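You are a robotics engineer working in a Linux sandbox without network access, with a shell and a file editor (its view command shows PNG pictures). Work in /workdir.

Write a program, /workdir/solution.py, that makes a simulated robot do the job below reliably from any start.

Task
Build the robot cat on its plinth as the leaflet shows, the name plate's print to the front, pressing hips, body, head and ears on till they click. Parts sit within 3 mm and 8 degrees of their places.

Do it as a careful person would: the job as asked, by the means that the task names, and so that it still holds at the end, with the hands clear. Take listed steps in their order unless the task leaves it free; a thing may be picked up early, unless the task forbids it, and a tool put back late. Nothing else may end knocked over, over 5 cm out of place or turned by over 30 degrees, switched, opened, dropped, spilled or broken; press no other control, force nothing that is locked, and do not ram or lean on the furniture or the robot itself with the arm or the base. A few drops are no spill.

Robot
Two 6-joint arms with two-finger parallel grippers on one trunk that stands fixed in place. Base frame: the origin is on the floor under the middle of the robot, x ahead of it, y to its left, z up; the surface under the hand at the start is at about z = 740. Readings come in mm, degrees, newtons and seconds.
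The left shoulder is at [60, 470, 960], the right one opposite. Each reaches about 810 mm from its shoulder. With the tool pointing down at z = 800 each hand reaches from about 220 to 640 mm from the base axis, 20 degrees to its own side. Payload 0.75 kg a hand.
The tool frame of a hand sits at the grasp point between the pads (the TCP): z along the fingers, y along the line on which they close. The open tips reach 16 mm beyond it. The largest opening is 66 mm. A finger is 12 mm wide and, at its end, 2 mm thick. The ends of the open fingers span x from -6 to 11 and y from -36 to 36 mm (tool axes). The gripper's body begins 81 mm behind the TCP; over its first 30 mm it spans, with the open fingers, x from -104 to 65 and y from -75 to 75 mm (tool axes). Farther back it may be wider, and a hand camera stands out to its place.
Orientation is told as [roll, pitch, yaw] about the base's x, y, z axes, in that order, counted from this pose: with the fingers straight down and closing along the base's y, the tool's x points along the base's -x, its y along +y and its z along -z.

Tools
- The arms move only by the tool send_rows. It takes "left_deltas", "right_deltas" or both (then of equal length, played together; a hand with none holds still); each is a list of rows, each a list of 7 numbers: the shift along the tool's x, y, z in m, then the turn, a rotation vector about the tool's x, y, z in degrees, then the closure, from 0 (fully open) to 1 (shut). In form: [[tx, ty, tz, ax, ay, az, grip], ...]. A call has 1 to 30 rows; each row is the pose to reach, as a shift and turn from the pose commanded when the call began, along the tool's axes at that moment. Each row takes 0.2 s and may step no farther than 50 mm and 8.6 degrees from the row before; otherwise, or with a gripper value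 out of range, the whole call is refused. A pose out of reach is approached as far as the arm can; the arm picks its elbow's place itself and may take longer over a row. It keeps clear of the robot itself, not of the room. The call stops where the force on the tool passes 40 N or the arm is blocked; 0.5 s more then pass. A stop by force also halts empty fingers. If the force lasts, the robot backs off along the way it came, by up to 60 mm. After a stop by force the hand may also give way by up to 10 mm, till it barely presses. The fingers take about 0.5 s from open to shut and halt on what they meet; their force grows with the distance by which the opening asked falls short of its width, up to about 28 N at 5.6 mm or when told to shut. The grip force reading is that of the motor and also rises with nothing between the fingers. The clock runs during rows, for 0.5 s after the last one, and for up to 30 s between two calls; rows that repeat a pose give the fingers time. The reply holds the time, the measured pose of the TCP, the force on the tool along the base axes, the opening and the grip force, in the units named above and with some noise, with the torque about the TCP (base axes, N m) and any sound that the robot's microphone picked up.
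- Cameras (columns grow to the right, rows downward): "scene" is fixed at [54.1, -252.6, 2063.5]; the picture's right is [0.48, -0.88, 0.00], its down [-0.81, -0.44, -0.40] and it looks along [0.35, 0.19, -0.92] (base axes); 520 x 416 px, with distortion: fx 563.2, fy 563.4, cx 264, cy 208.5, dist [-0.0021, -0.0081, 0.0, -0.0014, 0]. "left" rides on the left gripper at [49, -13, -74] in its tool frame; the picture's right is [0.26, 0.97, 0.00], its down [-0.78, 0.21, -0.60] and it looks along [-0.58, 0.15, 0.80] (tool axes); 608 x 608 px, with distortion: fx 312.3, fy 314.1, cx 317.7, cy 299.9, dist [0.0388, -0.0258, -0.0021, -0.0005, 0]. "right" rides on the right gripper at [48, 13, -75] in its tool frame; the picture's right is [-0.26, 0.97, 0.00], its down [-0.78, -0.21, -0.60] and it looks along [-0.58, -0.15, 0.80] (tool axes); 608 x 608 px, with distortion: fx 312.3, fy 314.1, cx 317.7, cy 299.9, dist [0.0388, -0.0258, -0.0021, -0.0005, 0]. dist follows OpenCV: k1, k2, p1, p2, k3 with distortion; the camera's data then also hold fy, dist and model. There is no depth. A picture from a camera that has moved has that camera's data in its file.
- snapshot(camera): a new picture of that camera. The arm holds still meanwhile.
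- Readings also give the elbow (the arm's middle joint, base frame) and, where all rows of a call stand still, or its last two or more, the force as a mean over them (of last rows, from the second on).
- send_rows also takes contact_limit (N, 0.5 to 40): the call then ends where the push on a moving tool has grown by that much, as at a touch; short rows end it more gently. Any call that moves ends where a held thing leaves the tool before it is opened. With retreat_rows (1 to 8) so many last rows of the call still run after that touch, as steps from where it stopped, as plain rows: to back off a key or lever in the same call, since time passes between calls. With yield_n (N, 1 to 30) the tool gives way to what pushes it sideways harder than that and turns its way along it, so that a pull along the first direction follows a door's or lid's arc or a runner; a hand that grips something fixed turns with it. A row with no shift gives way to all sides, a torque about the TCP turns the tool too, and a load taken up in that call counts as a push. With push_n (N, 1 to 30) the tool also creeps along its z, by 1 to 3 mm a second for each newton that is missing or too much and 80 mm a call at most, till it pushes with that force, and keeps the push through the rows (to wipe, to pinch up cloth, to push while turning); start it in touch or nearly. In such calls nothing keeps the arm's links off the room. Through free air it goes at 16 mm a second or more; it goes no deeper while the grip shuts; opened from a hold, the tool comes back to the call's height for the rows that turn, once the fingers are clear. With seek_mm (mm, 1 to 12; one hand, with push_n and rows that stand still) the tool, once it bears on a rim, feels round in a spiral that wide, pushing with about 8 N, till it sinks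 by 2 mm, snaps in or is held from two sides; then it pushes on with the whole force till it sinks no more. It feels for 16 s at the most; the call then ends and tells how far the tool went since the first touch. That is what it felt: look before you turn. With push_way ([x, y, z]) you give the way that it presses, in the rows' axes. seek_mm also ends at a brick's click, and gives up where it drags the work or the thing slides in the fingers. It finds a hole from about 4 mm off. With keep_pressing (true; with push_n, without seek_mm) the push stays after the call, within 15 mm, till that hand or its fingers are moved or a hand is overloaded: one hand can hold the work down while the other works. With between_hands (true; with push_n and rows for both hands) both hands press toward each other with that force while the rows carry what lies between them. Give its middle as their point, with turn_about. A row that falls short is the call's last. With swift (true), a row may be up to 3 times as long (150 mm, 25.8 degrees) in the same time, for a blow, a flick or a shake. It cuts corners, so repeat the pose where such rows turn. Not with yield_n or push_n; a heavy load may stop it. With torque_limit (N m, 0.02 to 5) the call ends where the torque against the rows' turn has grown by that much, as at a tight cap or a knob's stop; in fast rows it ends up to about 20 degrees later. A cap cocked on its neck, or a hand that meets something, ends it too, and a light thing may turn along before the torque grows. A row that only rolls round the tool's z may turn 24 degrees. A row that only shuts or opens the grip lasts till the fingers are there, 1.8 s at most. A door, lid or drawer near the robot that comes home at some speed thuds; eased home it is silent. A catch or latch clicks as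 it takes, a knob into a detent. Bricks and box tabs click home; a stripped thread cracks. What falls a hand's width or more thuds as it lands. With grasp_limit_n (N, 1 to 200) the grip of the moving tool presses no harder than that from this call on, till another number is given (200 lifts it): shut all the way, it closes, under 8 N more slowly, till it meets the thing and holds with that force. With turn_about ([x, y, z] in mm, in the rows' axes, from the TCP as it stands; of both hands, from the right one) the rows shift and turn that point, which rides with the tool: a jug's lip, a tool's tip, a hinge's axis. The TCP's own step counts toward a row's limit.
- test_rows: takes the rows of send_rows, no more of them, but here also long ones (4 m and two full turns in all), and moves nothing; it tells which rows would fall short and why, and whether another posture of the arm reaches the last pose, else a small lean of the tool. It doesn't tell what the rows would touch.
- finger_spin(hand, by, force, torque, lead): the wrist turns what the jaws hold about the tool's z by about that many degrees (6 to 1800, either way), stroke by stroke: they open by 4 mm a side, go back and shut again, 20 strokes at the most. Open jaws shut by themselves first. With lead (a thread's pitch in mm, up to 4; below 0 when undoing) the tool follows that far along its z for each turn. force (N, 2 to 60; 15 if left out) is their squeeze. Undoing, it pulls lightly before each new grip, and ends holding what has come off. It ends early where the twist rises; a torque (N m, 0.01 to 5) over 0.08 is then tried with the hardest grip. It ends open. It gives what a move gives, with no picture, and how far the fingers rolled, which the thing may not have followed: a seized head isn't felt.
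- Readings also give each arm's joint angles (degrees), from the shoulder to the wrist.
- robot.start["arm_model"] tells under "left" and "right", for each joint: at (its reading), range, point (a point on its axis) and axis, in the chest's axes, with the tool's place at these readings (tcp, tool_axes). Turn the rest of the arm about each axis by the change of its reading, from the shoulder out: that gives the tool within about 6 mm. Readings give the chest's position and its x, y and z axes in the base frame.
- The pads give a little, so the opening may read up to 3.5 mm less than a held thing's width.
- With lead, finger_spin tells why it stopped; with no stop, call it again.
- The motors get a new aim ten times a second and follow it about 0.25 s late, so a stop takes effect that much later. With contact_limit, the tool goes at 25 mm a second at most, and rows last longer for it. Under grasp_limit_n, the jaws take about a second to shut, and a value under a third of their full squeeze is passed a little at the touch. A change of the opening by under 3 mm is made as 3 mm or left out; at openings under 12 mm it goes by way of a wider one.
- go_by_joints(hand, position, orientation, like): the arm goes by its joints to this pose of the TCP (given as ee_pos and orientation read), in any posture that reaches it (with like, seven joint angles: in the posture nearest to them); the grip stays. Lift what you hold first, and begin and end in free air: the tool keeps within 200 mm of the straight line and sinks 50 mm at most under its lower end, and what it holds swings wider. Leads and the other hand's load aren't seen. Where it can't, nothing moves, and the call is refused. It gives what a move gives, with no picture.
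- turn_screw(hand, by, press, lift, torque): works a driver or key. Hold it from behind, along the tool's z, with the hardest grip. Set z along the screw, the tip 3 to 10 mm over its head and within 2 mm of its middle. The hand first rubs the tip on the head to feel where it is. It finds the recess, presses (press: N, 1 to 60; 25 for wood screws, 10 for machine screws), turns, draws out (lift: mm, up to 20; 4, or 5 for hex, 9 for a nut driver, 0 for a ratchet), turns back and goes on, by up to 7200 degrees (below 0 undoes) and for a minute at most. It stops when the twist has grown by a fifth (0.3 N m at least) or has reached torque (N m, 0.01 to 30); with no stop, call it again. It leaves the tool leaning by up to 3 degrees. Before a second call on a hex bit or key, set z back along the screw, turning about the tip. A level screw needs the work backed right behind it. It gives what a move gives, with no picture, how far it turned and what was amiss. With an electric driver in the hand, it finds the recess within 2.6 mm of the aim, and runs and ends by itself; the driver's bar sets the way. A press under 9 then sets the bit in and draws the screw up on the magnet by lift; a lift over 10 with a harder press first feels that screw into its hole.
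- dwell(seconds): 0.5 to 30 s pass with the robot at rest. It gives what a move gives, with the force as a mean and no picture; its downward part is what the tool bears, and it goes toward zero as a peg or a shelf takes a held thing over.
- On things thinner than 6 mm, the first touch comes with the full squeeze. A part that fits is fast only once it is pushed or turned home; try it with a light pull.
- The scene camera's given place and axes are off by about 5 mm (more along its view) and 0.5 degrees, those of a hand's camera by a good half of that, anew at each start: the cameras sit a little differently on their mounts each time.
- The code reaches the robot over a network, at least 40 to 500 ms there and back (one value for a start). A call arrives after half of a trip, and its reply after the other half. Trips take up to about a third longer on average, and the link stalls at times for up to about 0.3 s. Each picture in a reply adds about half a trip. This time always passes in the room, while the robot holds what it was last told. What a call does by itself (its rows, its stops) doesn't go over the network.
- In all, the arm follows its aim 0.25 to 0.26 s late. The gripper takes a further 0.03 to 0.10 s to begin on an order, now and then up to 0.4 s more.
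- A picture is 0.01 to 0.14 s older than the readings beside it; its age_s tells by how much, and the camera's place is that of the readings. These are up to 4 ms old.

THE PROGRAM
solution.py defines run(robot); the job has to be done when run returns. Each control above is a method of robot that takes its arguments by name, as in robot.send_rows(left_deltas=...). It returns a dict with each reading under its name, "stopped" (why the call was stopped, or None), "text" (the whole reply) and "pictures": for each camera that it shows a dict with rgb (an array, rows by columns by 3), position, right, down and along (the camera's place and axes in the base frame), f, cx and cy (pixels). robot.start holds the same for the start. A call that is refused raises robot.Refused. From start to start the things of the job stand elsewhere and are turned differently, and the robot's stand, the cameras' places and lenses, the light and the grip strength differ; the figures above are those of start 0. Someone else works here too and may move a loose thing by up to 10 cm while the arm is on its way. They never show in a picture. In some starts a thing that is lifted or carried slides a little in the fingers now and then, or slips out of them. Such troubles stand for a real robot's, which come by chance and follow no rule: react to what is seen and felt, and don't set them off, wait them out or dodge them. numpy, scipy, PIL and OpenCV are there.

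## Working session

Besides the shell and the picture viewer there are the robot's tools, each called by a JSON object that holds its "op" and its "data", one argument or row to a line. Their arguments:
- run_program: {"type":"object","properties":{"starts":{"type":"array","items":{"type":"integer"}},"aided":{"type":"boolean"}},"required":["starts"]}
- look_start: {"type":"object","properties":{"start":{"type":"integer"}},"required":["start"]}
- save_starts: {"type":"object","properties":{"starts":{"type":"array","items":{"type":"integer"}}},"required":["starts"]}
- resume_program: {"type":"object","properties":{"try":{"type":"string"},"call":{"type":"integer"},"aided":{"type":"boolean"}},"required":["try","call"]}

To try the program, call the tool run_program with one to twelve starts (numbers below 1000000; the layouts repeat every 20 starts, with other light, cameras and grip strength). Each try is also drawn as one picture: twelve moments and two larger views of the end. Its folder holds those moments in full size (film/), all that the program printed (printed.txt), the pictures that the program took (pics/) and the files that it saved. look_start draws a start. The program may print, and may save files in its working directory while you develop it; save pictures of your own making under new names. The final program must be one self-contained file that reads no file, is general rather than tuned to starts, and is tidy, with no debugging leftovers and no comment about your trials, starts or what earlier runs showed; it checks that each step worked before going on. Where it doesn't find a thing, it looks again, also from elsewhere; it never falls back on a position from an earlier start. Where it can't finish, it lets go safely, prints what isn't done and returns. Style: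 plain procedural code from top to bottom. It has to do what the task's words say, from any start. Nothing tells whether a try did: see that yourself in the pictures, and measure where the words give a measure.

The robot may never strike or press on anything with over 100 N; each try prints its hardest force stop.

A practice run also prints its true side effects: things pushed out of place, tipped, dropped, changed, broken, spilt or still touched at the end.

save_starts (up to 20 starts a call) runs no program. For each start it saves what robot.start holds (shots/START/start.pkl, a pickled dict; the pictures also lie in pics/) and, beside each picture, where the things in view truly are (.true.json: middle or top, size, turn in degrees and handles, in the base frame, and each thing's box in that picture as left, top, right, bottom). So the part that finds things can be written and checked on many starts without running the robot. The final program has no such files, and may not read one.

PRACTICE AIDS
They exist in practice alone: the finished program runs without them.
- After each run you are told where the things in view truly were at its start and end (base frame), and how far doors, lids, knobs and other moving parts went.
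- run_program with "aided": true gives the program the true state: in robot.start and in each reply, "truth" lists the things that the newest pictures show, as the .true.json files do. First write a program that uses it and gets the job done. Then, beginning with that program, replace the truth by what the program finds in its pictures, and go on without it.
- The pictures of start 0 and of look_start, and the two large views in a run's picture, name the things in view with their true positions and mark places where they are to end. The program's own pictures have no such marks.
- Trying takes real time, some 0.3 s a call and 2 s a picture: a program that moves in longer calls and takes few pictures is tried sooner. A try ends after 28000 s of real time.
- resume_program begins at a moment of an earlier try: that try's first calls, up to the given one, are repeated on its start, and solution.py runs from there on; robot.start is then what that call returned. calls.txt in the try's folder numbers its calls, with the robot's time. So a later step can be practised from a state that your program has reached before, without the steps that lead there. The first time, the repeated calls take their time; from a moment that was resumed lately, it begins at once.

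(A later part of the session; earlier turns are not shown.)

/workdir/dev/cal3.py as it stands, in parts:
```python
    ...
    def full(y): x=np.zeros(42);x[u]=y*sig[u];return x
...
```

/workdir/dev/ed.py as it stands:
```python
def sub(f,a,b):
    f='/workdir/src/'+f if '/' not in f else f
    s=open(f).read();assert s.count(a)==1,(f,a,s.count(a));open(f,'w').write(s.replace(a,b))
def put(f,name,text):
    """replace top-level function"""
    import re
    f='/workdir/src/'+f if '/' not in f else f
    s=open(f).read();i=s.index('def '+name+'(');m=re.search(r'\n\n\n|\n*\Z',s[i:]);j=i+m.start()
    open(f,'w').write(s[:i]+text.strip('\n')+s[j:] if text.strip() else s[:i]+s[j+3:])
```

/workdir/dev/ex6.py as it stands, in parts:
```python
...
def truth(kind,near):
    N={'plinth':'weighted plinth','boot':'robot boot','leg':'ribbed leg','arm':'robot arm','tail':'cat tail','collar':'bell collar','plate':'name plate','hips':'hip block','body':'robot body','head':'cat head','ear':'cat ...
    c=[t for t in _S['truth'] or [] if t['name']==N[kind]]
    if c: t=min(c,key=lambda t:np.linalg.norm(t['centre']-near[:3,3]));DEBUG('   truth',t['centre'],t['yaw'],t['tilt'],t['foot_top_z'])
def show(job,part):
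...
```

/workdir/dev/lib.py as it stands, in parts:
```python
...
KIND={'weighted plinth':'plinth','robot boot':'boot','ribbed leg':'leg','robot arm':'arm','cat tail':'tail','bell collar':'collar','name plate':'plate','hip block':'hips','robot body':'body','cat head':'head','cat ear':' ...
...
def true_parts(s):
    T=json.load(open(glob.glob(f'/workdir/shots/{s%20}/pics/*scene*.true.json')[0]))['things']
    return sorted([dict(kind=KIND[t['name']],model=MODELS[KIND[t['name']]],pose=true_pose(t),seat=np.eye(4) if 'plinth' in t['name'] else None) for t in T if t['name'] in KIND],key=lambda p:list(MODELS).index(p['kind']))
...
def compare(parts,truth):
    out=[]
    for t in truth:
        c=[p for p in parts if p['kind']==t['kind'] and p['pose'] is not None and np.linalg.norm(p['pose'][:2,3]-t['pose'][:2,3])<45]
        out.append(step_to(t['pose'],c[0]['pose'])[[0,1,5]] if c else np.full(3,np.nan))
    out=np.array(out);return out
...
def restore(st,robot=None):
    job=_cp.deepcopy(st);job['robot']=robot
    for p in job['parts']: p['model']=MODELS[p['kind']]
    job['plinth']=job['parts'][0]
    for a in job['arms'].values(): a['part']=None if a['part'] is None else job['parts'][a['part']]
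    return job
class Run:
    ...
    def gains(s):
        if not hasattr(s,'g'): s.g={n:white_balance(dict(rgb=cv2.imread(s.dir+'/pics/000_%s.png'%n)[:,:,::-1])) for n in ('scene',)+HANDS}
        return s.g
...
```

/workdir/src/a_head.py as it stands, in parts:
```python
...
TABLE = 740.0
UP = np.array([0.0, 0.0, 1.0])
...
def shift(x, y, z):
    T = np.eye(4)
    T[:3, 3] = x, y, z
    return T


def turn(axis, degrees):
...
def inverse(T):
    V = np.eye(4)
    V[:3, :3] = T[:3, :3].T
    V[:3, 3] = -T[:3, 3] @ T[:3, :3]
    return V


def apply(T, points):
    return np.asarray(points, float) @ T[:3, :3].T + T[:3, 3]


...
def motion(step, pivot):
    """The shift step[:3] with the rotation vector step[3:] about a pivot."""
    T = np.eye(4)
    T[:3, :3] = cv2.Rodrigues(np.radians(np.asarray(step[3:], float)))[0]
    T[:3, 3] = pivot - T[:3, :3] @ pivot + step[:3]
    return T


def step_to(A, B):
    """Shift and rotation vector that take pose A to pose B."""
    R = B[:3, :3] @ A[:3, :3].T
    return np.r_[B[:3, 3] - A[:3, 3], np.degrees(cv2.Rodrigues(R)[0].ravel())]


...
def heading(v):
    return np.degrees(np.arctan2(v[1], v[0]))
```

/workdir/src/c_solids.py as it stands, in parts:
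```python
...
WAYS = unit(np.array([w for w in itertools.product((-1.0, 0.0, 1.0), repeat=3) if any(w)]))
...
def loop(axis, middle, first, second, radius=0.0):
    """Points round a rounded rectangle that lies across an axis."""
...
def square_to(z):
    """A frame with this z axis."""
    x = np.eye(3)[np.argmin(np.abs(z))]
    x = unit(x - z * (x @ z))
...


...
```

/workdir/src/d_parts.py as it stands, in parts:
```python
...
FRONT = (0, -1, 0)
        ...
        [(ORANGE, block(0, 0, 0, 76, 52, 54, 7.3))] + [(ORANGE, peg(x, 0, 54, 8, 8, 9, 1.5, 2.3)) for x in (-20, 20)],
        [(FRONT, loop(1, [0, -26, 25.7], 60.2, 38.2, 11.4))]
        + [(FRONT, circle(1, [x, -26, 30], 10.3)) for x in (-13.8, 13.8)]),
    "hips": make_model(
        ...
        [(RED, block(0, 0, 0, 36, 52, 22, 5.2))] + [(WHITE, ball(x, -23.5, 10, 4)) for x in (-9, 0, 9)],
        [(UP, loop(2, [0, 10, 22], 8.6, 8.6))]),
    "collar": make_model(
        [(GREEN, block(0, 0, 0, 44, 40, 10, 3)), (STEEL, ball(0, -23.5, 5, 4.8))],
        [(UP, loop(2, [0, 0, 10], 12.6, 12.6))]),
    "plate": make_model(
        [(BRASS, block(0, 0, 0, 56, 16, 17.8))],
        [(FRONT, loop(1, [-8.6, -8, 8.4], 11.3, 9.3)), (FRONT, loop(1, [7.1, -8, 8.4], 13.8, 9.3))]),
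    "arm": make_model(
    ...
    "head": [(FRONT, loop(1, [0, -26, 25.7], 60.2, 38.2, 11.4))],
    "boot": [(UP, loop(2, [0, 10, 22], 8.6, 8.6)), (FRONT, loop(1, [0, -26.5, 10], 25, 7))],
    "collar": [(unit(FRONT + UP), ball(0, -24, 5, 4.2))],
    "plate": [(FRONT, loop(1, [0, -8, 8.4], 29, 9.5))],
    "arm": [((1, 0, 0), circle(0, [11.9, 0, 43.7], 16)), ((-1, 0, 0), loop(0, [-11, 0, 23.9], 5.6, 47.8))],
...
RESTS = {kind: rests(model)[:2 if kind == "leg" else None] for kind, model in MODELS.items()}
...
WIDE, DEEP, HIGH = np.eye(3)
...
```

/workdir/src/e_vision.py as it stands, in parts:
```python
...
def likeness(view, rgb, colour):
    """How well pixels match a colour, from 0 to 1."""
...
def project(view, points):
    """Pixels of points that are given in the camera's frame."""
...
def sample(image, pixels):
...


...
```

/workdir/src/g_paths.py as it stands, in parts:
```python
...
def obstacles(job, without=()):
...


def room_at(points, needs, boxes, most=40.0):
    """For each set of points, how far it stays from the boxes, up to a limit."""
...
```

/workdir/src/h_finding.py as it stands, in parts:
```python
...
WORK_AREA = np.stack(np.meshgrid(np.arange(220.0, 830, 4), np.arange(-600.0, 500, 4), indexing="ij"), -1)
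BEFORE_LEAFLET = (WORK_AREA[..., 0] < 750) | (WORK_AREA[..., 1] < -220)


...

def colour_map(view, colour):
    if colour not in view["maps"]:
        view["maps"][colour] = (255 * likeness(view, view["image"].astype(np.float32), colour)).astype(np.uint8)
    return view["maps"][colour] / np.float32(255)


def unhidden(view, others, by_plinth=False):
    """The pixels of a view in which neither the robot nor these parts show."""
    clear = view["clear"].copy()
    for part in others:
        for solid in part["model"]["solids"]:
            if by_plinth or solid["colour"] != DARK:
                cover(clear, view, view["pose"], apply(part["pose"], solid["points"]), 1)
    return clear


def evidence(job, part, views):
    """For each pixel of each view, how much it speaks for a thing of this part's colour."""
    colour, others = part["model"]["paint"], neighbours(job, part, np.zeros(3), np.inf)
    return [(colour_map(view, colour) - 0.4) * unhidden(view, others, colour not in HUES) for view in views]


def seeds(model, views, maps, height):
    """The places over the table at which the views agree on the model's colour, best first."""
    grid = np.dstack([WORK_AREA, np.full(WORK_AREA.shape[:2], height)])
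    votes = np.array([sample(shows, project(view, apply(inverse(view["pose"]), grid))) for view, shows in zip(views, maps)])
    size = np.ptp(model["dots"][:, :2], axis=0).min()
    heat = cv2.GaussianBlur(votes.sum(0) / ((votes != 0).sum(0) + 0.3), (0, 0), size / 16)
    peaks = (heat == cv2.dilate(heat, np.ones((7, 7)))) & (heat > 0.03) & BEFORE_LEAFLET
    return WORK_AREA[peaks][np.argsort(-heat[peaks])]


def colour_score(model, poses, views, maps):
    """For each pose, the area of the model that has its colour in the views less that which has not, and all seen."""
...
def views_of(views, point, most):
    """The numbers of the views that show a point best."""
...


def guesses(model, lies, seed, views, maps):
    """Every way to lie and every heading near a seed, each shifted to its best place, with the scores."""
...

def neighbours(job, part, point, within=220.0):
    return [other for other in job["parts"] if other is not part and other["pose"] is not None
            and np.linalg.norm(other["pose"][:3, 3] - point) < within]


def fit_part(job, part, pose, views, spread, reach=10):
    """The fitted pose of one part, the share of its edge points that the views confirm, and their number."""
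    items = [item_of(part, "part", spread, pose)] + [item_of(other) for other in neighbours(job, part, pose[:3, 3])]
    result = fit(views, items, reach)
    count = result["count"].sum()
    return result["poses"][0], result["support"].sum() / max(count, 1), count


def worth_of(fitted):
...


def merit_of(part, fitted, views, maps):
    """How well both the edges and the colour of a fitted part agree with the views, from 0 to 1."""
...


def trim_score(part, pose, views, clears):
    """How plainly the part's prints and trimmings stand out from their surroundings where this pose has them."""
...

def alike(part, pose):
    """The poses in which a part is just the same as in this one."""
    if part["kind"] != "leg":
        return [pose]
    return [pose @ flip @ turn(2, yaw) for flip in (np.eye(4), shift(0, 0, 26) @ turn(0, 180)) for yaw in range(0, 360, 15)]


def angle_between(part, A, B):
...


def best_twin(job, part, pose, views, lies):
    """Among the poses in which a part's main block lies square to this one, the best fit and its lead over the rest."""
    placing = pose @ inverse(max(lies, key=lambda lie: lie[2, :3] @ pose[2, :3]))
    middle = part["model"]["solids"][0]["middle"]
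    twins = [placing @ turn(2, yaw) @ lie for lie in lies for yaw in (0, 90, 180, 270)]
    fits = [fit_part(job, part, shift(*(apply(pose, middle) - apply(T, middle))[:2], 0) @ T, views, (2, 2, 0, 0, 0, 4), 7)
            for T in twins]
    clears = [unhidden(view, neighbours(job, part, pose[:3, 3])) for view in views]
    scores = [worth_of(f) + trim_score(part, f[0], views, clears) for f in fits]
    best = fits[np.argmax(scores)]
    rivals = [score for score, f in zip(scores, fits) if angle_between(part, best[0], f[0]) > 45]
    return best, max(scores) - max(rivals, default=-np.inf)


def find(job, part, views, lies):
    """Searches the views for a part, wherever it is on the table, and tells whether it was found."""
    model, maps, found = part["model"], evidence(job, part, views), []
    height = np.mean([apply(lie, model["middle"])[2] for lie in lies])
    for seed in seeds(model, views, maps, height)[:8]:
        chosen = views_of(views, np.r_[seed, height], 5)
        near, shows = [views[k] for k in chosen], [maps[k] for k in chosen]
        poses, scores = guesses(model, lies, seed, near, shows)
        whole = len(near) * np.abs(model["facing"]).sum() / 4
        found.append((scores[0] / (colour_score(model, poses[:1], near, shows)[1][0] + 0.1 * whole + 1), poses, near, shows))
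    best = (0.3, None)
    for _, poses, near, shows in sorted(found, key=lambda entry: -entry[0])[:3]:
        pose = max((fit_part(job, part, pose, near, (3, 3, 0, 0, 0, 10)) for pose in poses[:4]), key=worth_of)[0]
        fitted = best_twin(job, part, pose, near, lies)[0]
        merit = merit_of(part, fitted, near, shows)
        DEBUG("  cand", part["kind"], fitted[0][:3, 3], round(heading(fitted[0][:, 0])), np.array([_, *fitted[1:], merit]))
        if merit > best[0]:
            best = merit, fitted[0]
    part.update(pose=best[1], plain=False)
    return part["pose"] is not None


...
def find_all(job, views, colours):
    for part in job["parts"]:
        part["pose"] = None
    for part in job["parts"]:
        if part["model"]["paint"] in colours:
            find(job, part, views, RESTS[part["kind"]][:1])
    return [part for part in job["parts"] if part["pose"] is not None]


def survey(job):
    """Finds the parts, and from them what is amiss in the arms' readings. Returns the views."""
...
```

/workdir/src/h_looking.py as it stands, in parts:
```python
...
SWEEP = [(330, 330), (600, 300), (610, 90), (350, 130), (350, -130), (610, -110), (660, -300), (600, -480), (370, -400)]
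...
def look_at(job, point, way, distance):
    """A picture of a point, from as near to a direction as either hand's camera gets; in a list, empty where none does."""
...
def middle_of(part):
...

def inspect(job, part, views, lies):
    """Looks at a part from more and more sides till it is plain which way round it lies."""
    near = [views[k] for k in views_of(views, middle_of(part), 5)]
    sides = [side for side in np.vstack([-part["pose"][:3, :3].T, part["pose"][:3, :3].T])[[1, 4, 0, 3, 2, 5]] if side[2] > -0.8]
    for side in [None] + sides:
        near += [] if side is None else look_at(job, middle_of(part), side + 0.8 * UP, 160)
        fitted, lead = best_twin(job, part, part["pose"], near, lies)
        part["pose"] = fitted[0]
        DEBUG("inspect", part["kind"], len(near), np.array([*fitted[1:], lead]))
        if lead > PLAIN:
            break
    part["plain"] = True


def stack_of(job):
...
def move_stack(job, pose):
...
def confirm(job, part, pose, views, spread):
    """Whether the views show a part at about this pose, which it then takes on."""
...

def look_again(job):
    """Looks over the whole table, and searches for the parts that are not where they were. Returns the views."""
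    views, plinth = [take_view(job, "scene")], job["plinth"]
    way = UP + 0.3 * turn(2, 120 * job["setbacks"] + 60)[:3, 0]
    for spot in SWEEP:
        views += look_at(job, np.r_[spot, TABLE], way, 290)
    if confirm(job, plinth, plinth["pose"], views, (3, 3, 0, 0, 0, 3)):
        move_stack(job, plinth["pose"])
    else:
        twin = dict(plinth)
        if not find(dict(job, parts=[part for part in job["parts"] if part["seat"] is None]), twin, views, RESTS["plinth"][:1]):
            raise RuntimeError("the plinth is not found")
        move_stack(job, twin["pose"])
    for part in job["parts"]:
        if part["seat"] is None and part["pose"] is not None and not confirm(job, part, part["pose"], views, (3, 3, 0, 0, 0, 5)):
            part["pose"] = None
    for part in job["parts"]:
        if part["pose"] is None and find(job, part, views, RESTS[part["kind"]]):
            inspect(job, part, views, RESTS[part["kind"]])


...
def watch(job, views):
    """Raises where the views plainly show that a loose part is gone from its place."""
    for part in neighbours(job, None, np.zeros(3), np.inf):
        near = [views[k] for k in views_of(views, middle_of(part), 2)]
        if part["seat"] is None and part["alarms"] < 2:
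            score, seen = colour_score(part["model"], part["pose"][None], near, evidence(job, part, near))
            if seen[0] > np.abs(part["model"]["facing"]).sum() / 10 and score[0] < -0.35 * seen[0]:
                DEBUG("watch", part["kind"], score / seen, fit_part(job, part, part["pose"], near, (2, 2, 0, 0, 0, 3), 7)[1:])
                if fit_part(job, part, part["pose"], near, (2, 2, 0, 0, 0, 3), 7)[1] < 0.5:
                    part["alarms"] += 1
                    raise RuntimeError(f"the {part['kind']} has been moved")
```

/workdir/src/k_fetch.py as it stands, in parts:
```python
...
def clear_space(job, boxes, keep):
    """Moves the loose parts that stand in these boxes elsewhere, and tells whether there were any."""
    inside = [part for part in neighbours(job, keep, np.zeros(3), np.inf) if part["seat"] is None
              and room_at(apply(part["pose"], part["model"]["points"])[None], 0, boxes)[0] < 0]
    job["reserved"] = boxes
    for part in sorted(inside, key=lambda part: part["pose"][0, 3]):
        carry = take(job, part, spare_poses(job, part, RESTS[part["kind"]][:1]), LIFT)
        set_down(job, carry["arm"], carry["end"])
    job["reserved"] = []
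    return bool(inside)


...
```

```bash
cd /workdir && cat > /tmp/e.py <<'E'
exec(open('/workdir/dev/ed.py').read())
f='h_finding.py'
sub(f,'''BEFORE_LEAFLET = (WORK_AREA[..., 0] < 750) | (WORK_AREA[..., 1] < -220)
''','''# The shifts and turns that are open to a part that stands on the table, and to one that may lie anyhow.
STANDING, ANYHOW = np.array([1, 1, 0, 0, 0, 1]), np.ones(6)
SQUARE_TURNS = [turn(2, yaw) @ inverse(square_to(up)) for up in (HIGH, -HIGH, WIDE, -WIDE, DEEP, -DEEP)
                for yaw in (0, 90, 180, 270)]


def in_work_area(points):
    x, y = points[..., 0], points[..., 1]
    return (x > 215) & (x < np.where(y < -220, 830, 750)) & (y > -600) & (y < 500)
''')
put(f,'colour_map','''def colour_map(view, colour):
    if colour not in view["maps"]:
        view["maps"][colour] = (255 * likeness(view, view["image"].astype(np.float32), colour)).astype(np.uint8)
    return view["maps"][colour] / np.float32(255)


def over_table(view):
    """The pixels of a view that have the work area for their background."""
    rows, columns = np.indices(view["clear"].shape)[:, 2::4, 2::4]
    rays = np.dstack([(columns - view["cx"]) / view["f"], (rows - view["cy"]) / view["fy"], np.ones(rows.shape)])
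    rays, eye = rays @ view["pose"][:3, :3].T, view["pose"][:3, 3]
    inside = in_work_area(eye + rays * (TABLE - eye[2]) / np.minimum(rays[..., 2:], -0.001))
    return cv2.resize(inside.astype(np.uint8), view["clear"].shape[::-1]) > 0
''')
put(f,'evidence','''def evidence(job, part, views):
    """For each pixel of each view, how much it speaks for or against a thing of this part's colour."""
    colour, others, maps = part["model"]["paint"], neighbours(job, part), []
    rivals = [other for other in others if other["model"]["paint"] == colour or colour in PLAINS]
    for view in views:
        like, shown = colour_map(view, colour), unhidden(view, others)
        if colour in PLAINS:
            shown &= over_table(view)
            plinth, bright = shown & ~unhidden(view, others, True), view["image"][..., 1]
            if plinth.any():
                like *= ~plinth | (bright > 1.35 * np.median(bright[plinth]))
        else:
            shown |= unhidden(view, rivals) & (like > 0.4)
        maps.append((like - 0.4) * shown)
    return maps
''')
sub(f,'if other["model"]["paint"] == colour or colour in PLAINS]','if other["model"]["paint"] == colour]')
put(f,'seeds','''def seeds(model, views, maps, heights):
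    """The points over the table at which the views agree on the model's colour, best first."""
    size, heats = np.ptp(model["dots"][:, :2], axis=0).min(), []
    for height in heights:
        grid = np.dstack([WORK_AREA, np.full(WORK_AREA.shape[:2], height)])
        votes = np.array([sample(shows, project(view, apply(inverse(view["pose"]), grid).astype(np.float32)))
                          for view, shows in zip(views, maps)])
        heats.append(cv2.GaussianBlur(votes.sum(0) / ((votes != 0).sum(0) + 1.5), (0, 0), size / 16))
    heat = np.max(heats, 0) * in_work_area(WORK_AREA)
    peaks = (heat == cv2.dilate(heat, np.ones((9, 9)))) & (heat > 0.015)
    return np.dstack([WORK_AREA, heights[np.argmax(heats, 0)]])[peaks][np.argsort(-heat[peaks])]
''')
put(f,'guesses','''def guesses(model, seed, views, maps, free):
    """The poses near a seed that put most of the model onto its colour, best first."""
    poses = np.array([shift(*seed) @ turn(2, yaw) @ inverse(square_to(up)) @ shift(*-model["middle"])
                      for up in (WAYS if free[3] else [UP]) for yaw in range(0, 360, 20)])
    scores = colour_score(model, poses, views, maps)[0]
    for stride in (8, 6, 4, 3, 2):
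        for step in np.diag([1, 1, 1, 2, 2, 2])[free > 0] * stride:
            tries = np.array([poses, motion(step, seed) @ poses, motion(-step, seed) @ poses])
            scores = np.array([scores] + [colour_score(model, tried, views, maps)[0] for tried in tries[1:]])
            poses, scores = tries[scores.argmax(0), np.arange(len(poses))], scores.max(0)
        order = np.argsort(-scores)[:max(len(poses) // 2, 6)]
        poses, scores = poses[order], scores[order]
    return poses
''')
sub(f,'''def neighbours(job, part, point, within=220.0):
''','''def neighbours(job, part, point=(0, 0, 0), within=np.inf):
    """The other parts whose places are known, as far as they lie near a point."""
''')
sub(f,'''neighbours(job, part, pose[:3, 3])]
    result''','''neighbours(job, part, pose[:3, 3], 220)]
    result''')
put(f,'alike','''def alike(part, pose):
    """The poses in which a part is just the same as in this one."""
    flips = [np.eye(4), motion([0, 0, 0, 0, 180, 0], part["model"]["solids"][0]["middle"])]
    if part["kind"] == "leg":
        return [pose @ flip @ turn(2, yaw) for flip in flips for yaw in range(0, 360, 15)]
    return [pose @ flip for flip in flips] if part["kind"] == "collar" else [pose]
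''')
put(f,'best_twin','''def best_twin(job, part, pose, views, free):
    """Among the poses in which a part's main block lies square to this one, the best fit and its lead over the rest."""
    middle = shift(*part["model"]["solids"][0]["middle"])
    fits = [fit_part(job, part, pose @ middle @ twin @ inverse(middle), views, free * (2, 2, 2, 4, 4, 4), 7)
            for twin in SQUARE_TURNS[:24 if free[3] else 4]]
    clears = [unhidden(view, neighbours(job, part)) for view in views]
    scores = [worth_of(f) + trim_score(part, f[0], views, clears) for f in fits]
    best = fits[np.argmax(scores)]
    rivals = [score for score, f in zip(scores, fits) if angle_between(part, best[0], f[0]) > 45]
    return best, max(scores) - max(rivals, default=-np.inf)
''')
put(f,'find','''def candidates(job, part, views, free):
    """The three places where the views most look like a part, each with likely poses, its views and their evidence."""
    model, maps, found = part["model"], evidence(job, part, views), []
    heights = TABLE + (np.arange(10, 250, 14) if free[2] else model["middle"][2:])
    for seed in seeds(model, views, maps, heights)[:4 if free[2] else 8]:
        chosen = views_of(views, seed, 5)
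        near, shows = [views[k] for k in chosen], [maps[k] for k in chosen]
        poses = guesses(model, seed, near, shows, free)
        score, seen = colour_score(model, poses[:1], near, shows)
        found.append((score[0] / (seen[0] + len(near) * np.abs(model["facing"]).sum() / 40 + 1), poses, near, shows))
    DEBUG("  seeds", part["kind"], [(round(entry[0], 2), apply(entry[1][0], model["middle"]).round()) for entry in found])
    return [entry[1:] for entry in sorted(found, key=lambda entry: -entry[0])[:3] if entry[0] > 0.2]


def find(job, part, views, free):
    """Searches the views for a part, and tells whether it was found."""
    best = (0.3, None)
    for poses, near, shows in candidates(job, part, views, free)[:1 if free[2] else 3]:
        pose = max((fit_part(job, part, pose, near, free * (3, 3, 3, 10, 10, 10)) for pose in poses), key=worth_of)[0]
        fitted = best_twin(job, part, pose, near, free)[0]
        merit = merit_of(part, fitted, near, shows)
        DEBUG("  cand", part["kind"], fitted[0][:3, 3], round(heading(fitted[0][:, 0])), fitted[0][2, :3], np.array([*fitted[1:], merit]))
        if merit > best[0] and fitted[1] > 0.55:
            best = merit, fitted[0]
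    part["pose"] = best[1]
    return part["pose"] is not None
''')
sub(f,'find(job, part, views, RESTS[part["kind"]][:1])','find(job, part, views, STANDING)')
f='h_looking.py'
sub(f,'def inspect(job, part, views, lies):','def inspect(job, part, views, free):')
sub(f,'near, lies)','near, free)')
sub(f,'''            break
    part["plain"] = True
''','''            break


def search(job, part, views):
    """Looks closely at the places where a lost part may lie, on the table or on something else, till it is found."""
    for poses, near, _ in candidates(job, part, views, ANYHOW):
        spot = apply(poses[0], part["model"]["middle"])
        close = [view for azimuth in (60, 180, 300)
                 for view in look_at(job, spot, 1.2 * UP + turn(2, azimuth + 40 * job["setbacks"])[:3, 0], 190)]
        if find(job, part, close + near, ANYHOW):
            return inspect(job, part, close + near, ANYHOW)
''')
put(f,'look_again','''def look_again(job):
    """Looks over the whole table, and searches for the parts that are not where they were."""
    views, plinth = [take_view(job, "scene")], job["plinth"]
    way = UP + 0.3 * turn(2, 120 * job["setbacks"] + 60)[:3, 0]
    for spot in SWEEP:
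        views += look_at(job, np.r_[spot, TABLE], way, 290)
    loose = [part for part in job["parts"] if part["seat"] is None]
    if not confirm(job, plinth, views):
        plinth = dict(plinth)
        if not find(dict(job, parts=loose), plinth, views, STANDING):
            raise RuntimeError("the plinth is not found")
    move_stack(job, plinth["pose"])
    for part in loose:
        if not confirm(job, part, views):
            part["pose"] = None
    for part in loose:
        if part["pose"] is None:
            search(job, part, views)
''')
put(f,'confirm','''def confirm(job, part, views):
    """Whether the views show a part about where it is thought to be. If so, it takes on the pose that they show."""
    if part["pose"] is None:
        return False
    near = [views[k] for k in views_of(views, middle_of(part), 5)]
    fitted = fit_part(job, part, part["pose"], near, (3, 3, 0, 0, 0, 4))
    merit = merit_of(part, fitted, near, evidence(job, part, near))
    DEBUG("  confirm", part["kind"], step_to(part["pose"], fitted[0]), np.array([*fitted[1:], merit]))
    if fitted[1] < 0.6 or merit < 0.3 and fitted[1] < 0.8:
        return False
    part["pose"] = fitted[0]
    return True
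''')
sub(f,'neighbours(job, None, np.zeros(3), np.inf)','neighbours(job, None)')
sub('k_fetch.py','neighbours(job, keep, np.zeros(3), np.inf)','neighbours(job, keep)')
# undersides
f='d_parts.py'
sub(f,'[(FRONT, loop(1, [0, -26, 25.7], 60.2, 38.2, 11.4))]\n        +','[(FRONT, loop(1, [0, -26, 25.7], 60.2, 38.2, 11.4)), (-UP, loop(2, [0, 0, 0], 12.6, 12.6))]\n        +')
sub(f,'''        [(UP, loop(2, [0, 10, 22], 8.6, 8.6))]),''','''        [(UP, loop(2, [0, 10, 22], 8.6, 8.6)), (-UP, loop(2, [0, 10, 0], 8.6, 8.6))]),''')
sub(f,'''        [(UP, loop(2, [0, 0, 10], 12.6, 12.6))]),''','''        [(UP, loop(2, [0, 0, 10], 12.6, 12.6)), (-UP, loop(2, [0, 0, 0], 12.6, 12.6))]),''')
sub(f,'''13.8, 9.3))]),''','''13.8, 9.3)),
         (-UP, loop(2, [0, 0, 0], 40.6, 6.6))]),''')
sub(f,'''"boot": [(UP, loop(2, [0, 10, 22], 8.6, 8.6)), (FRONT''','''"boot": [(UP, loop(2, [0, 10, 22], 8.6, 8.6)), (-UP, loop(2, [0, 10, 0], 8.6, 8.6)),
             (FRONT''')
sub(f,'''29, 9.5))],''','''29, 9.5)), (-UP, loop(2, [0, 0, 0], 40.6, 6.6))],''')
E
python /tmp/e.py; cat > dev/surv.py <<'E'
# replay recorded surveys
exec(open('/workdir/dev/lib.py').read())
def park(*a): pass
for d in sorted(sum([glob.glob('runs/'+a) for a in sys.argv[1:]],[])):
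    R=Run(os.path.basename(d));t0=time.time()
    names=[m['name'] for _,m,_ in R.views];n=next((k for k,(_,m,st) in enumerate(R.views) if st['surveyed']),len(names))
    job=restore(R.views[0][2]);log=[]
    def DEBUG(*a): log.append(a)
    def take_view(job,name): return R.view(0,job)[1]
    def look_round(job,arm,middle): return [R.view(k,job)[1] for k in range(n) if names[k]==arm['hand']]
    try: views=survey(job)
    except RuntimeError as e: print(e)
    c=compare(job['parts'],true_parts(R.start));c[[p['kind']=='leg' for p in true_parts(R.start)],2]=0
    i=[k for k,a in enumerate(log) if a[0]=='adjust'][1];good=[];bad=[(0,'')]
    for a in log[i:]:
        if a[0]=='  cand': (good if any(p['kind']==a[1] and p['pose'] is not None and np.linalg.norm(p['pose'][:3,3]-a[2])<8 for p in job['parts']) else bad).append((round(float(a[-1][2]),2),a[1]))
    print(d[5:],round(time.time()-t0),'missing',[p['kind'] for p,x in zip(true_parts(R.start),c) if np.isnan(x[0])],'sd',np.nanstd(c[:,:2],0),'twins',[p['kind'] for p,x in zip(true_parts(R.start),c) if abs(x[2])>8],'worst',sorted(good)[:2],'false',max(bad),'adj',np.median([a for a in log if a[0]=='adjust'][-1][1]).round(2),flush=True)
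E
(python dev/surv.py '011*' > /tmp/1.txt 2>&1 &  python dev/surv.py '012*' > /tmp/2.txt 2>&1; wait); cat /tmp/1.txt /tmp/2.txt
```

```text
011_start12 16 missing [] sd [1.01 0.6 ] twins [] worst [(0.68, 'boot'), (0.68, 'boot')] false (0.24, 'leg') adj 0.92
011_start21 15 missing [] sd [1.02 0.58] twins [] worst [(0.7, 'collar'), (0.76, 'hips')] false (0.49, 'plate') adj 0.92
011_start38 18 missing [] sd [1.07 0.57] twins [] worst [(0.72, 'collar'), (0.72, 'ear')] false (0.6, 'plate') adj 0.9
011_start4 18 missing ['body'] sd [0.45 0.33] twins [] worst [(0.67, 'plate'), (0.75, 'head')] false (0.47, 'boot') adj 0.93
011_start40 17 missing [] sd [0.6  0.52] twins [] worst [(0.73, 'plate'), (0.74, 'hips')] false (0.72, 'plate') adj 0.91
011_start43 16 missing [] sd [0.45 0.26] twins [] worst [(0.75, 'tail'), (0.78, 'hips')] false (0.67, 'plate') adj 0.92
011_start45 15 missing [] sd [0.65 0.42] twins [] worst [(0.72, 'tail'), (0.74, 'ear')] false (0.53, 'plate') adj 0.91
011_start46 19 missing [] sd [1.32 0.89] twins [] worst [(0.39, 'collar'), (0.67, 'plinth')] false (0.41, 'boot') adj 0.92
011_start48 14 missing ['plate'] sd [0.67 0.4 ] twins ['ear'] worst [(0.64, 'plate'), (0.67, 'tail')] false (0.64, 'plate') adj 0.92
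011_start7 15 missing [] sd [0.81 0.55] twins [] worst [(0.73, 'collar'), (0.75, 'plinth')] false (0.7, 'plate') adj 0.92
012_start21 15 missing [] sd [0.71 0.48] twins [] worst [(0.7, 'collar'), (0.76, 'hips')] false (0.69, 'plate') adj 0.92
012_start49 16 missing [] sd [1.24 0.59] twins [] worst [(0.46, 'collar'), (0.65, 'hips')] false (0.43, 'boot') adj 0.91
012_start50 18 missing [] sd [0.27 0.22] twins [] worst [(0.75, 'tail'), (0.79, 'ear')] false (0.62, 'plate') adj 0.91
012_start51 17 missing [] sd [0.86 0.46] twins [] worst [(0.57, 'collar'), (0.74, 'hips')] false (0.68, 'plate') adj 0.91
012_start53 16 missing [] sd [1.66 0.71] twins ['plate'] worst [(0.37, 'hips'), (0.65, 'collar')] false (0.54, 'plate') adj 0.91
012_start54 17 missing [] sd [1.83 0.81] twins [] worst [(0.72, 'plinth'), (0.73, 'collar')] false (0.55, 'plate') adj 0.9
012_start55 17 missing [] sd [0.71 0.47] twins [] worst [(0.72, 'tail'), (0.75, 'hips')] false (0.53, 'plate') adj 0.91
012_start56 19 missing [] sd [0.21 0.45] twins [] worst [(0.53, 'collar'), (0.7, 'hips')] false (0.31, 'plate') adj 0.89
012_start57 18 missing ['plinth'] sd [2.1 0.9] twins [] worst [(0.75, 'ear'), (0.75, 'ear')] false (0.67, 'plate') adj 0.91
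012_start7 16 missing [] sd [0.71 0.5 ] twins [] worst [(0.75, 'collar'), (0.75, 'tail')] false (0.21, 'body') adj 0.92
```

```bash
cd /workdir && cat >> dev/surv.py <<'E'
    for a in log:
        if len(a)>1 and isinstance(a[1],str) and a[1] in os.environ.get('K','').split(): print('   ',*a)
E
(K="plate" python dev/surv.py '011_start48' 011_start40 > /tmp/1.txt 2>&1 &  K="body" python dev/surv.py '011_start4' > /tmp/2.txt 2>&1; K="hips collar" python dev/surv.py '012_start53' 011_start46 >> /tmp/2.txt; wait); cat /tmp/1.txt /tmp/2.txt | sed 's/np.float64//g; s/array//g' | cut -c1-260
```

```text
011_start40 19 missing [] sd [0.6  0.52] twins [] worst [(0.73, 'plate'), (0.74, 'hips')] false (0.72, 'plate') adj 0.91
      seeds plate [((0.88), ([426., 186., 750.])), ((0.86), ([426., 186., 750.])), ((-0.09), ([745., -65., 750.])), ((0.24), ([ 606., -398.,  750.])), ((0.53), ([ 731., -304.,  750.])), ((0.29), ([ 718., -294.,  750.])), ((0.38), ([ 679., -357.,  750.])), ((0.
      cand plate [426.81 182.72 740.  ] -84 [0. 0. 1.] [ 0.95 40.    0.75]
      cand plate [426.78 182.82 740.  ] -84 [0. 0. 1.] [ 0.95 40.    0.75]
      cand plate [ 726.65 -306.64  740.  ] -29 [0. 0. 1.] [1.   4.   0.24]
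      seeds plate [((0.81), ([418., 200., 750.])), ((0.81), ([418., 198., 750.])), ((-0.03), ([ 602., -388.,  750.])), ((0.24), ([617.,  94., 750.])), ((0.25), ([ 679., -346.,  750.])), ((0.37), ([ 671., -318.,  750.])), ((0.24), ([ 709., -295.,  750.])), ((-0
      cand plate [419.28 196.31 740.  ] -83 [0. 0. 1.] [  0.82 158.     0.74]
      cand plate [419.3  196.32 740.  ] -83 [0. 0. 1.] [  0.8  158.     0.73]
      cand plate [ 675.69 -315.92  740.  ] 56 [0. 0. 1.] [ 1.   28.    0.72]
011_start48 16 missing ['plate'] sd [0.67 0.4 ] twins ['ear'] worst [(0.64, 'plate'), (0.67, 'tail')] false (0.64, 'plate') adj 0.92
      seeds plate [((0.9), ([512., 263., 750.])), ((0.57), ([ 653., -208.,  750.])), ((0.54), ([ 675., -292.,  750.])), ((0.53), ([ 693., -253.,  750.])), ((0.4), ([ 646., -213.,  750.])), ((0.52), ([ 680., -291.,  750.]))]
      cand plate [512.38 262.56 740.  ] -107 [0. 0. 1.] [ 1.   37.    0.87]
      cand plate [ 652.28 -212.65  740.  ] -165 [0. 0. 1.] [ 0.67 12.    0.39]
      cand plate [ 673.66 -285.79  740.  ] 11 [0. 0. 1.] [0.75 8.   0.25]
      seeds plate [((0.59), ([515., 267., 750.])), ((0.26), ([643., 105., 750.])), ((-0.05), ([ 658., -387.,  750.])), ((-0.07), ([ 657., -388.,  750.])), ((0.16), ([ 680., -222.,  750.])), ((0.23), ([ 657., -207.,  750.])), ((0.24), ([ 648., -247.,  750.])), 
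      cand plate [514.49 267.87 740.  ] -107 [0. 0. 1.] [  0.93 304.     0.64]
      cand plate [ 647.26 -230.63  740.  ] -89 [0. 0. 1.] [1. 1. 0.]
      cand plate [638.17  93.45 740.  ] 89 [0. 0. 1.] [ 0.97 32.    0.64]
011_start4 19 missing ['body'] sd [0.45 0.33] twins [] worst [(0.67, 'plate'), (0.75, 'head')] false (0.47, 'boot') adj 0.93
      seeds body [((0.6), ([580., 268., 774.])), ((0.36), ([741.,  43., 774.])), ((0.3), ([749., 117., 774.])), ((0.22), ([750., 172., 774.])), ((0.17), ([757., 256., 774.]))]
      cand body [580.77 263.11 740.  ] 90 [0. 0. 1.] [  0.36 612.     0.22]
      cand body [755.36  38.35 740.  ] 66 [0. 0. 1.] [  0.28 560.     0.27]
      cand body [754.62 129.66 740.  ] 64 [0. 0. 1.] [  0.27 595.     0.18]
011_start46 16 missing [] sd [1.32 0.89] twins [] worst [(0.39, 'collar'), (0.67, 'plinth')] false (0.41, 'boot') adj 0.92
      seeds hips [((0.84), ([638., 103., 752.]))]
      cand hips [628.11 100.06 740.  ] -72 [0. 0. 1.] [ 0.89 75.    0.74]
      seeds collar [((0.91), ([ 548., -426.,  745.]))]
      cand collar [ 547.   -425.14  740.  ] -102 [0. 0. 1.] [ 1.   27.    0.82]
      seeds hips [((0.76), ([643., 103., 752.]))]
      cand hips [635.86  99.68 740.  ] -71 [0. 0. 1.] [  0.88 781.     0.72]
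      seeds collar [((0.46), ([ 554., -426.,  745.]))]
      cand collar [ 552.6 -425.   740. ] -99 [0. 0. 1.] [  0.78 236.     0.39]
012_start53 15 missing [] sd [1.66 0.71] twins ['plate'] worst [(0.37, 'hips'), (0.65, 'collar')] false (0.54, 'plate') adj 0.91
      seeds hips [((0.62), ([622., 151., 752.]))]
      cand hips [615.99 148.09 740.  ] -90 [0. 0. 1.] [ 0.75 73.    0.43]
      seeds collar [((0.85), ([ 576., -408.,  745.]))]
      cand collar [ 576.45 -406.47  740.  ] -50 [0. 0. 1.] [ 1.   33.    0.77]
      seeds hips [((0.45), ([632., 164., 752.]))]
      cand hips [626.33 165.02 740.  ] -85 [0. 0. 1.] [  0.82 716.     0.37]
      seeds collar [((0.67), ([ 588., -396.,  745.]))]
      cand collar [ 585.86 -396.12  740.  ] -49 [0. 0. 1.] [  0.86 345.     0.65]
```

```bash
cd /workdir && cat > /tmp/e.py <<'E'
exec(open('/workdir/dev/ed.py').read())
f='h_finding.py'
sub(f,'''    for stride in (8, 6, 4, 3, 2):
        for step in np.diag([1, 1, 1, 2, 2, 2])[free > 0] * stride:''','''    for stride in (8, 5, 3, 2):
        for step in np.diag([1, 1, 1, 1, 1, 0.3])[free > 0] * stride:''')
sub(f,'max(len(poses) // 2, 6)','max(len(poses) // 2, 10)')
put(f,'merit_of','''def colour_share(model, pose, views, maps):
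    """How much of a model has its colour in the views, from 0 to 1. One that is mostly hidden gets little."""
    score, seen = colour_score(model, pose[None], views, maps)
    return (0.6 * score[0] + 0.4 * seen[0]) / (seen[0] + len(views) * np.abs(model["facing"]).sum() / 25 + 1)


def merit_of(part, fitted, views, maps):
    """How well both the edges and the colour of a fitted part agree with the views, from 0 to 1."""
    pose, share, count = fitted
    return share ** 2 * count / (count + 5 * len(views) + 1) * colour_share(part["model"], pose, views, maps)
''')
sub(f,'''        score, seen = colour_score(model, poses[:1], near, shows)
        found.append((score[0] / (seen[0] + len(near) * np.abs(model["facing"]).sum() / 40 + 1), poses, near, shows))
''','''        found.append((colour_share(model, poses[0], near, shows), poses, near, shows))
''')
sub(f,'if entry[0] > 0.2]','if entry[0] > 0.25]')
sub(f,'best = (0.3, None)','best = (0.18, None)')
sub(f,' and fitted[1] > 0.55:',' and fitted[1] > 0.55 and not overlaps(job, part, fitted[0]):')
sub(f,'def candidates(','''def overlaps(job, part, pose):
    """Whether a good deal of a part would be inside other parts at this pose."""
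    return (room_at(apply(pose, part["model"]["dots"])[:, None], 0, obstacles(job, [part])) < -2).mean() > 0.2


def candidates(''')
sub('h_looking.py','merit < 0.3 and','merit < 0.18 and')
E
python /tmp/e.py;(python dev/surv.py '011*' > /tmp/1.txt 2>&1 &  python dev/surv.py '012*' > /tmp/2.txt 2>&1; wait); cat /tmp/1.txt /tmp/2.txt
```

```text
011_start12 21 missing [] sd [1.15 0.65] twins [] worst [(0.51, 'collar'), (0.55, 'boot')] false (0.08, 'leg') adj 0.92
011_start21 18 missing [] sd [0.86 0.53] twins [] worst [(0.5, 'collar'), (0.58, 'ear')] false (0.08, 'arm') adj 0.91
011_start38 21 missing [] sd [1.32 0.65] twins [] worst [(0.52, 'collar'), (0.52, 'ear')] false (0.06, 'leg') adj 0.91
011_start4 19 missing [] sd [0.53 0.32] twins [] worst [(0.53, 'plate'), (0.57, 'ear')] false (0.08, 'plate') adj 0.92
011_start40 19 missing [] sd [0.59 0.51] twins [] worst [(0.45, 'plate'), (0.45, 'plate')] false (0.09, 'arm') adj 0.91
011_start43 20 missing [] sd [0.68 0.33] twins [] worst [(0.55, 'tail'), (0.58, 'ear')] false (0.07, 'ear') adj 0.92
011_start45 17 missing [] sd [0.74 0.44] twins [] worst [(0.51, 'ear'), (0.51, 'ear')] false (0.08, 'arm') adj 0.91
011_start46 19 missing [] sd [0.95 0.74] twins [] worst [(0.32, 'collar'), (0.53, 'plinth')] false (0.07, 'tail') adj 0.91
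011_start48 18 missing [] sd [0.88 0.43] twins [] worst [(0.49, 'tail'), (0.57, 'plate')] false (0.06, 'tail') adj 0.92
011_start7 19 missing [] sd [0.77 0.53] twins [] worst [(0.52, 'collar'), (0.57, 'ear')] false (0.06, 'arm') adj 0.93
012_start21 19 missing [] sd [0.69 0.47] twins [] worst [(0.5, 'collar'), (0.55, 'tail')] false (0.08, 'arm') adj 0.92
012_start49 18 missing [] sd [1.17 0.56] twins [] worst [(0.39, 'collar'), (0.52, 'head')] false (0.11, 'plate') adj 0.91
012_start50 21 missing [] sd [0.31 0.25] twins [] worst [(0.52, 'tail'), (0.57, 'ear')] false (0.06, 'tail') adj 0.91
012_start51 19 missing [] sd [1.08 0.5 ] twins [] worst [(0.44, 'collar'), (0.57, 'ear')] false (0.07, 'arm') adj 0.91
012_start53 19 missing [] sd [1.47 0.64] twins [] worst [(0.38, 'hips'), (0.43, 'plate')] false (0.09, 'ear') adj 0.91
012_start54 18 missing [] sd [1.9  0.84] twins ['ear'] worst [(0.48, 'collar'), (0.51, 'ear')] false (0.06, 'arm') adj 0.9
012_start55 18 missing [] sd [0.87 0.52] twins [] worst [(0.51, 'tail'), (0.53, 'plate')] false (0.05, 'tail') adj 0.91
012_start56 19 missing [] sd [0.39 0.44] twins [] worst [(0.4, 'collar'), (0.52, 'ear')] false (0.06, 'arm') adj 0.89
012_start57 21 missing ['plinth'] sd [2.31 0.98] twins ['ear'] worst [(0.5, 'ear'), (0.5, 'ear')] false (0.06, 'arm') adj 0.9
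012_start7 19 missing [] sd [0.63 0.47] twins [] worst [(0.56, 'collar'), (0.56, 'ear')] false (0.06, 'arm') adj 0.93
```

```bash
cd /workdir && cat > dev/again.py <<'E'
# replay recorded look_again sweeps
exec(open('/workdir/dev/lib.py').read())
CEN=dict(hips=(0,15,18),tail=(0,3.5,34.5),collar=(0,-4,5),head=(0,0,31.5),body=(0,0,43),arm=(0,0,28),ear=(0,0,17),boot=(0,0,11),leg=(0,0,13),plate=(0,0,9),plinth=(0,0,41))
for d in sorted(sum([glob.glob('runs/'+a) for a in sys.argv[1:]],[])):
    R=Run(os.path.basename(d));seq=[];cur=None
    for e in R.log:
        if e[0]=='mark':
            cur=[e[1]['tag'],[]] if 'SETBACK' in e[1]['tag'] else None
            if cur: seq.append(cur)
        if e[0]=='view' and cur: cur[1].append(e[1]['id'])
    for tag,ids in seq[:6]:
        if len(ids)<9: continue
        job=restore(R.views[ids[0]][2]);job['gains']=R.gains();t0=time.time();log=[]
        V=[R.view(k,job)[1] for k in ids];todo=V[1:10];extra=V[10:];truth={}
        for v in V:
            for t in v['truth'] or []: truth[(t['name'],tuple(t['centre']))]=t
        def DEBUG(*a): log.append(a)
        def take_view(job,n): return V[0]
        def look_at(job,p,way,dist):
            if dist>250: return [todo.pop(0)] if todo else []
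            k=views_of(extra,p,1) if extra else []
            return [extra.pop(k[0])] if k else []
        _search=globals().get('_search',search);res=[]
        def search(job,part,views):
            _search(job,part,views);k=part['kind']
            if part['pose'] is None: res.append(k+' MISSING');return
            c=apply(part['pose'],CEN[k]);t=min((t for t in truth.values() if KIND.get(t['name'])==k),key=lambda t:np.linalg.norm(c-t['centre']))
            res.append('%s d%s tilt %.0f/%s yaw %.0f/%.0f %s'%(k,(c-t['centre']).round(),np.degrees(np.arccos(np.clip(part['pose'][2,2],-1,1))),t['tilt'],heading(part['pose'][:,0]),t['yaw'],[a for a in log if a[0]=='inspect'][-1][3]))
        try: look_again(job)
        except RuntimeError as e: res.append(str(e))
        if res: print(d[5:],ids[0],round(time.time()-t0),*res,flush=True)
        if os.environ.get('V') or 'MISSING' in str(res):
            for a in log:
                if a[0] in('  seeds','  cand'): print('    ',' '.join(map(str,a)).replace('np.float64','').replace('array',''))
E
(python dev/again.py '011*' 012_start7 '012_start[24]*' 012_start50 012_start51 > /tmp/1.txt 2>&1 &  python dev/again.py '012_start5[3-6]' > /tmp/2.txt 2>&1; wait); cat /tmp/1.txt /tmp/2.txt | cut -c1-220
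```

```text
011_start12 20 6 ear d[ 312. -121.  115.] tilt 122/0 yaw -108/-89 [ 0.73 26.    0.33]
011_start12 112 7 arm d[ 4. -0.  0.] tilt 90/90 yaw 75/152 [  0.96 598.    40.57]
011_start21 67 6 leg d[9. 3. 0.] tilt 2/0 yaw 31/-65 [  0.99 193.    72.4 ]
011_start4 59 7 hips d[-3.  1. -0.] tilt 0/0 yaw -96/-96 [  0.86 587.   129.4 ]
011_start46 129 8 arm d[ 1. -0.  0.] tilt 90/90 yaw 78/78 [  0.98 590.    62.4 ]
011_start46 165 5 ear d[ 265. -313.  104.] tilt 23/27 yaw 3/-90 [ 0.83 18.    1.  ]
012_start21 21 5 ear d[ 9. -6. 23.] tilt 93/90 yaw 114/-68 [ 0.83 23.    8.3 ]
012_start21 99 6 body d[9. 2. 1.] tilt 90/90 yaw -137/90 [  0.83 640.    64.4 ]
012_start49 44 10 boot d[ 4. -2.  0.] tilt 1/0 yaw -119/-120 [  0.97 213.     3.56]
012_start50 20 8 plate d[-3. -2. -0.] tilt 0/0 yaw -77/-77 [  0.93 587.   127.42]
012_start50 103 6 arm d[-3. -1. -0.] tilt 90/90 yaw -142/157 [  0.97 289.    36.27]
012_start51 21 7 ear d[ 377. -136.  100.] tilt 120/0 yaw -103/-112 [ 0.81 27.    2.  ]
012_start51 97 5 tail d[ 9. -5. -4.] tilt 97/97 yaw 177/152 [ 0.93 30.    3.1 ]
012_start7 57 8 boot d[-2. -1.  0.] tilt 1/0 yaw -90/-90 [  0.95 183.     1.82]
012_start7 108 7 arm d[ 0. -1.  0.] tilt 0/0 yaw -91/-90 [  1.   258.    46.63]
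012_start7 122 8 arm d[ 0. -0. -0.] tilt 0/0 yaw -90/-90 [  0.98 169.    12.65]
012_start7 132 7 arm d[ 0. -1. -0.] tilt 0/0 yaw -91/-90 [  0.95 308.    29.21]
012_start53 69 6 leg d[ 4.  4. -0.] tilt 178/0 yaw 113/-75 [  0.96 183.    77.45]
012_start53 89 7 hips d[ 6.  6. -0.] tilt 0/0 yaw -85/-86 [  0.84 483.    87.9 ]
012_start53 99 5 hips d[ 6.  6. -2.] tilt 0/0 yaw -85/-86 [  0.8  408.    65.85]
012_start53 109 4 hips d[ 6.  6. -1.] tilt 0/0 yaw -85/-86 [  0.83 433.    85.05]
012_start53 132 7 body d[ 5.  5. -0.] tilt 90/90 yaw -79/-79 [  0.93 562.   126.2 ]
012_start54 29 8 leg d[-18.   5. 146.] tilt 8/0 yaw -163/-107 [ 0.95 22.    7.65]
012_start54 82 11 boot d[ 2. -2. -0.] tilt 90/90 yaw 44/-76 [  0.87 656.    15.67]
012_start54 114 7 leg d[ 1. -4.  0.] tilt 0/0 yaw -171/-90 [  0.98 202.    94.5 ]
012_start54 164 5 collar d[-2. -6.  0.] tilt 0/0 yaw -108/-107 [  0.83 296.    51.23]
012_start54 181 5 head d[-2. -6.  0.] tilt 0/0 yaw -102/-101 [  0.91 793.   184.47]
012_start55 24 9 plate d[ 7. -3.  0.] tilt 1/0 yaw -102/-102 [  0.94 520.    61.91]
012_start55 120 6 collar d[ 4. -4.  0.] tilt 1/0 yaw -93/-94 [  0.83 181.    27.87]
012_start55 137 6 head d[ 4. -5.  1.] tilt 0/0 yaw -62/-62 [  0.91 685.   170.47]
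012_start55 155 6 ear d[ 60. 270. 208.] tilt 49/90 yaw 131/-93 [ 0.62 21.    2.  ]
012_start55 178 5 ear d[145. 472.  -6.] tilt 47/2 yaw 18/-91 [ 0.59 17.    1.  ]
012_start56 53 9 leg d[-6.  4.  6.] tilt 180/0 yaw 108/-116 [ 0.9 91.  28. ]
012_start56 71 7 hips d[-2.  1. -0.] tilt 90/90 yaw -91/-91 [  0.86 402.    47.75]
012_start56 81 5 hips d[-3.  1.  0.] tilt 90/90 yaw -92/-91 [  0.79 300.    26.85]
012_start56 91 5 hips d[-2.  0. -0.] tilt 90/90 yaw -91/-91 [  0.79 284.    33.3 ]
```

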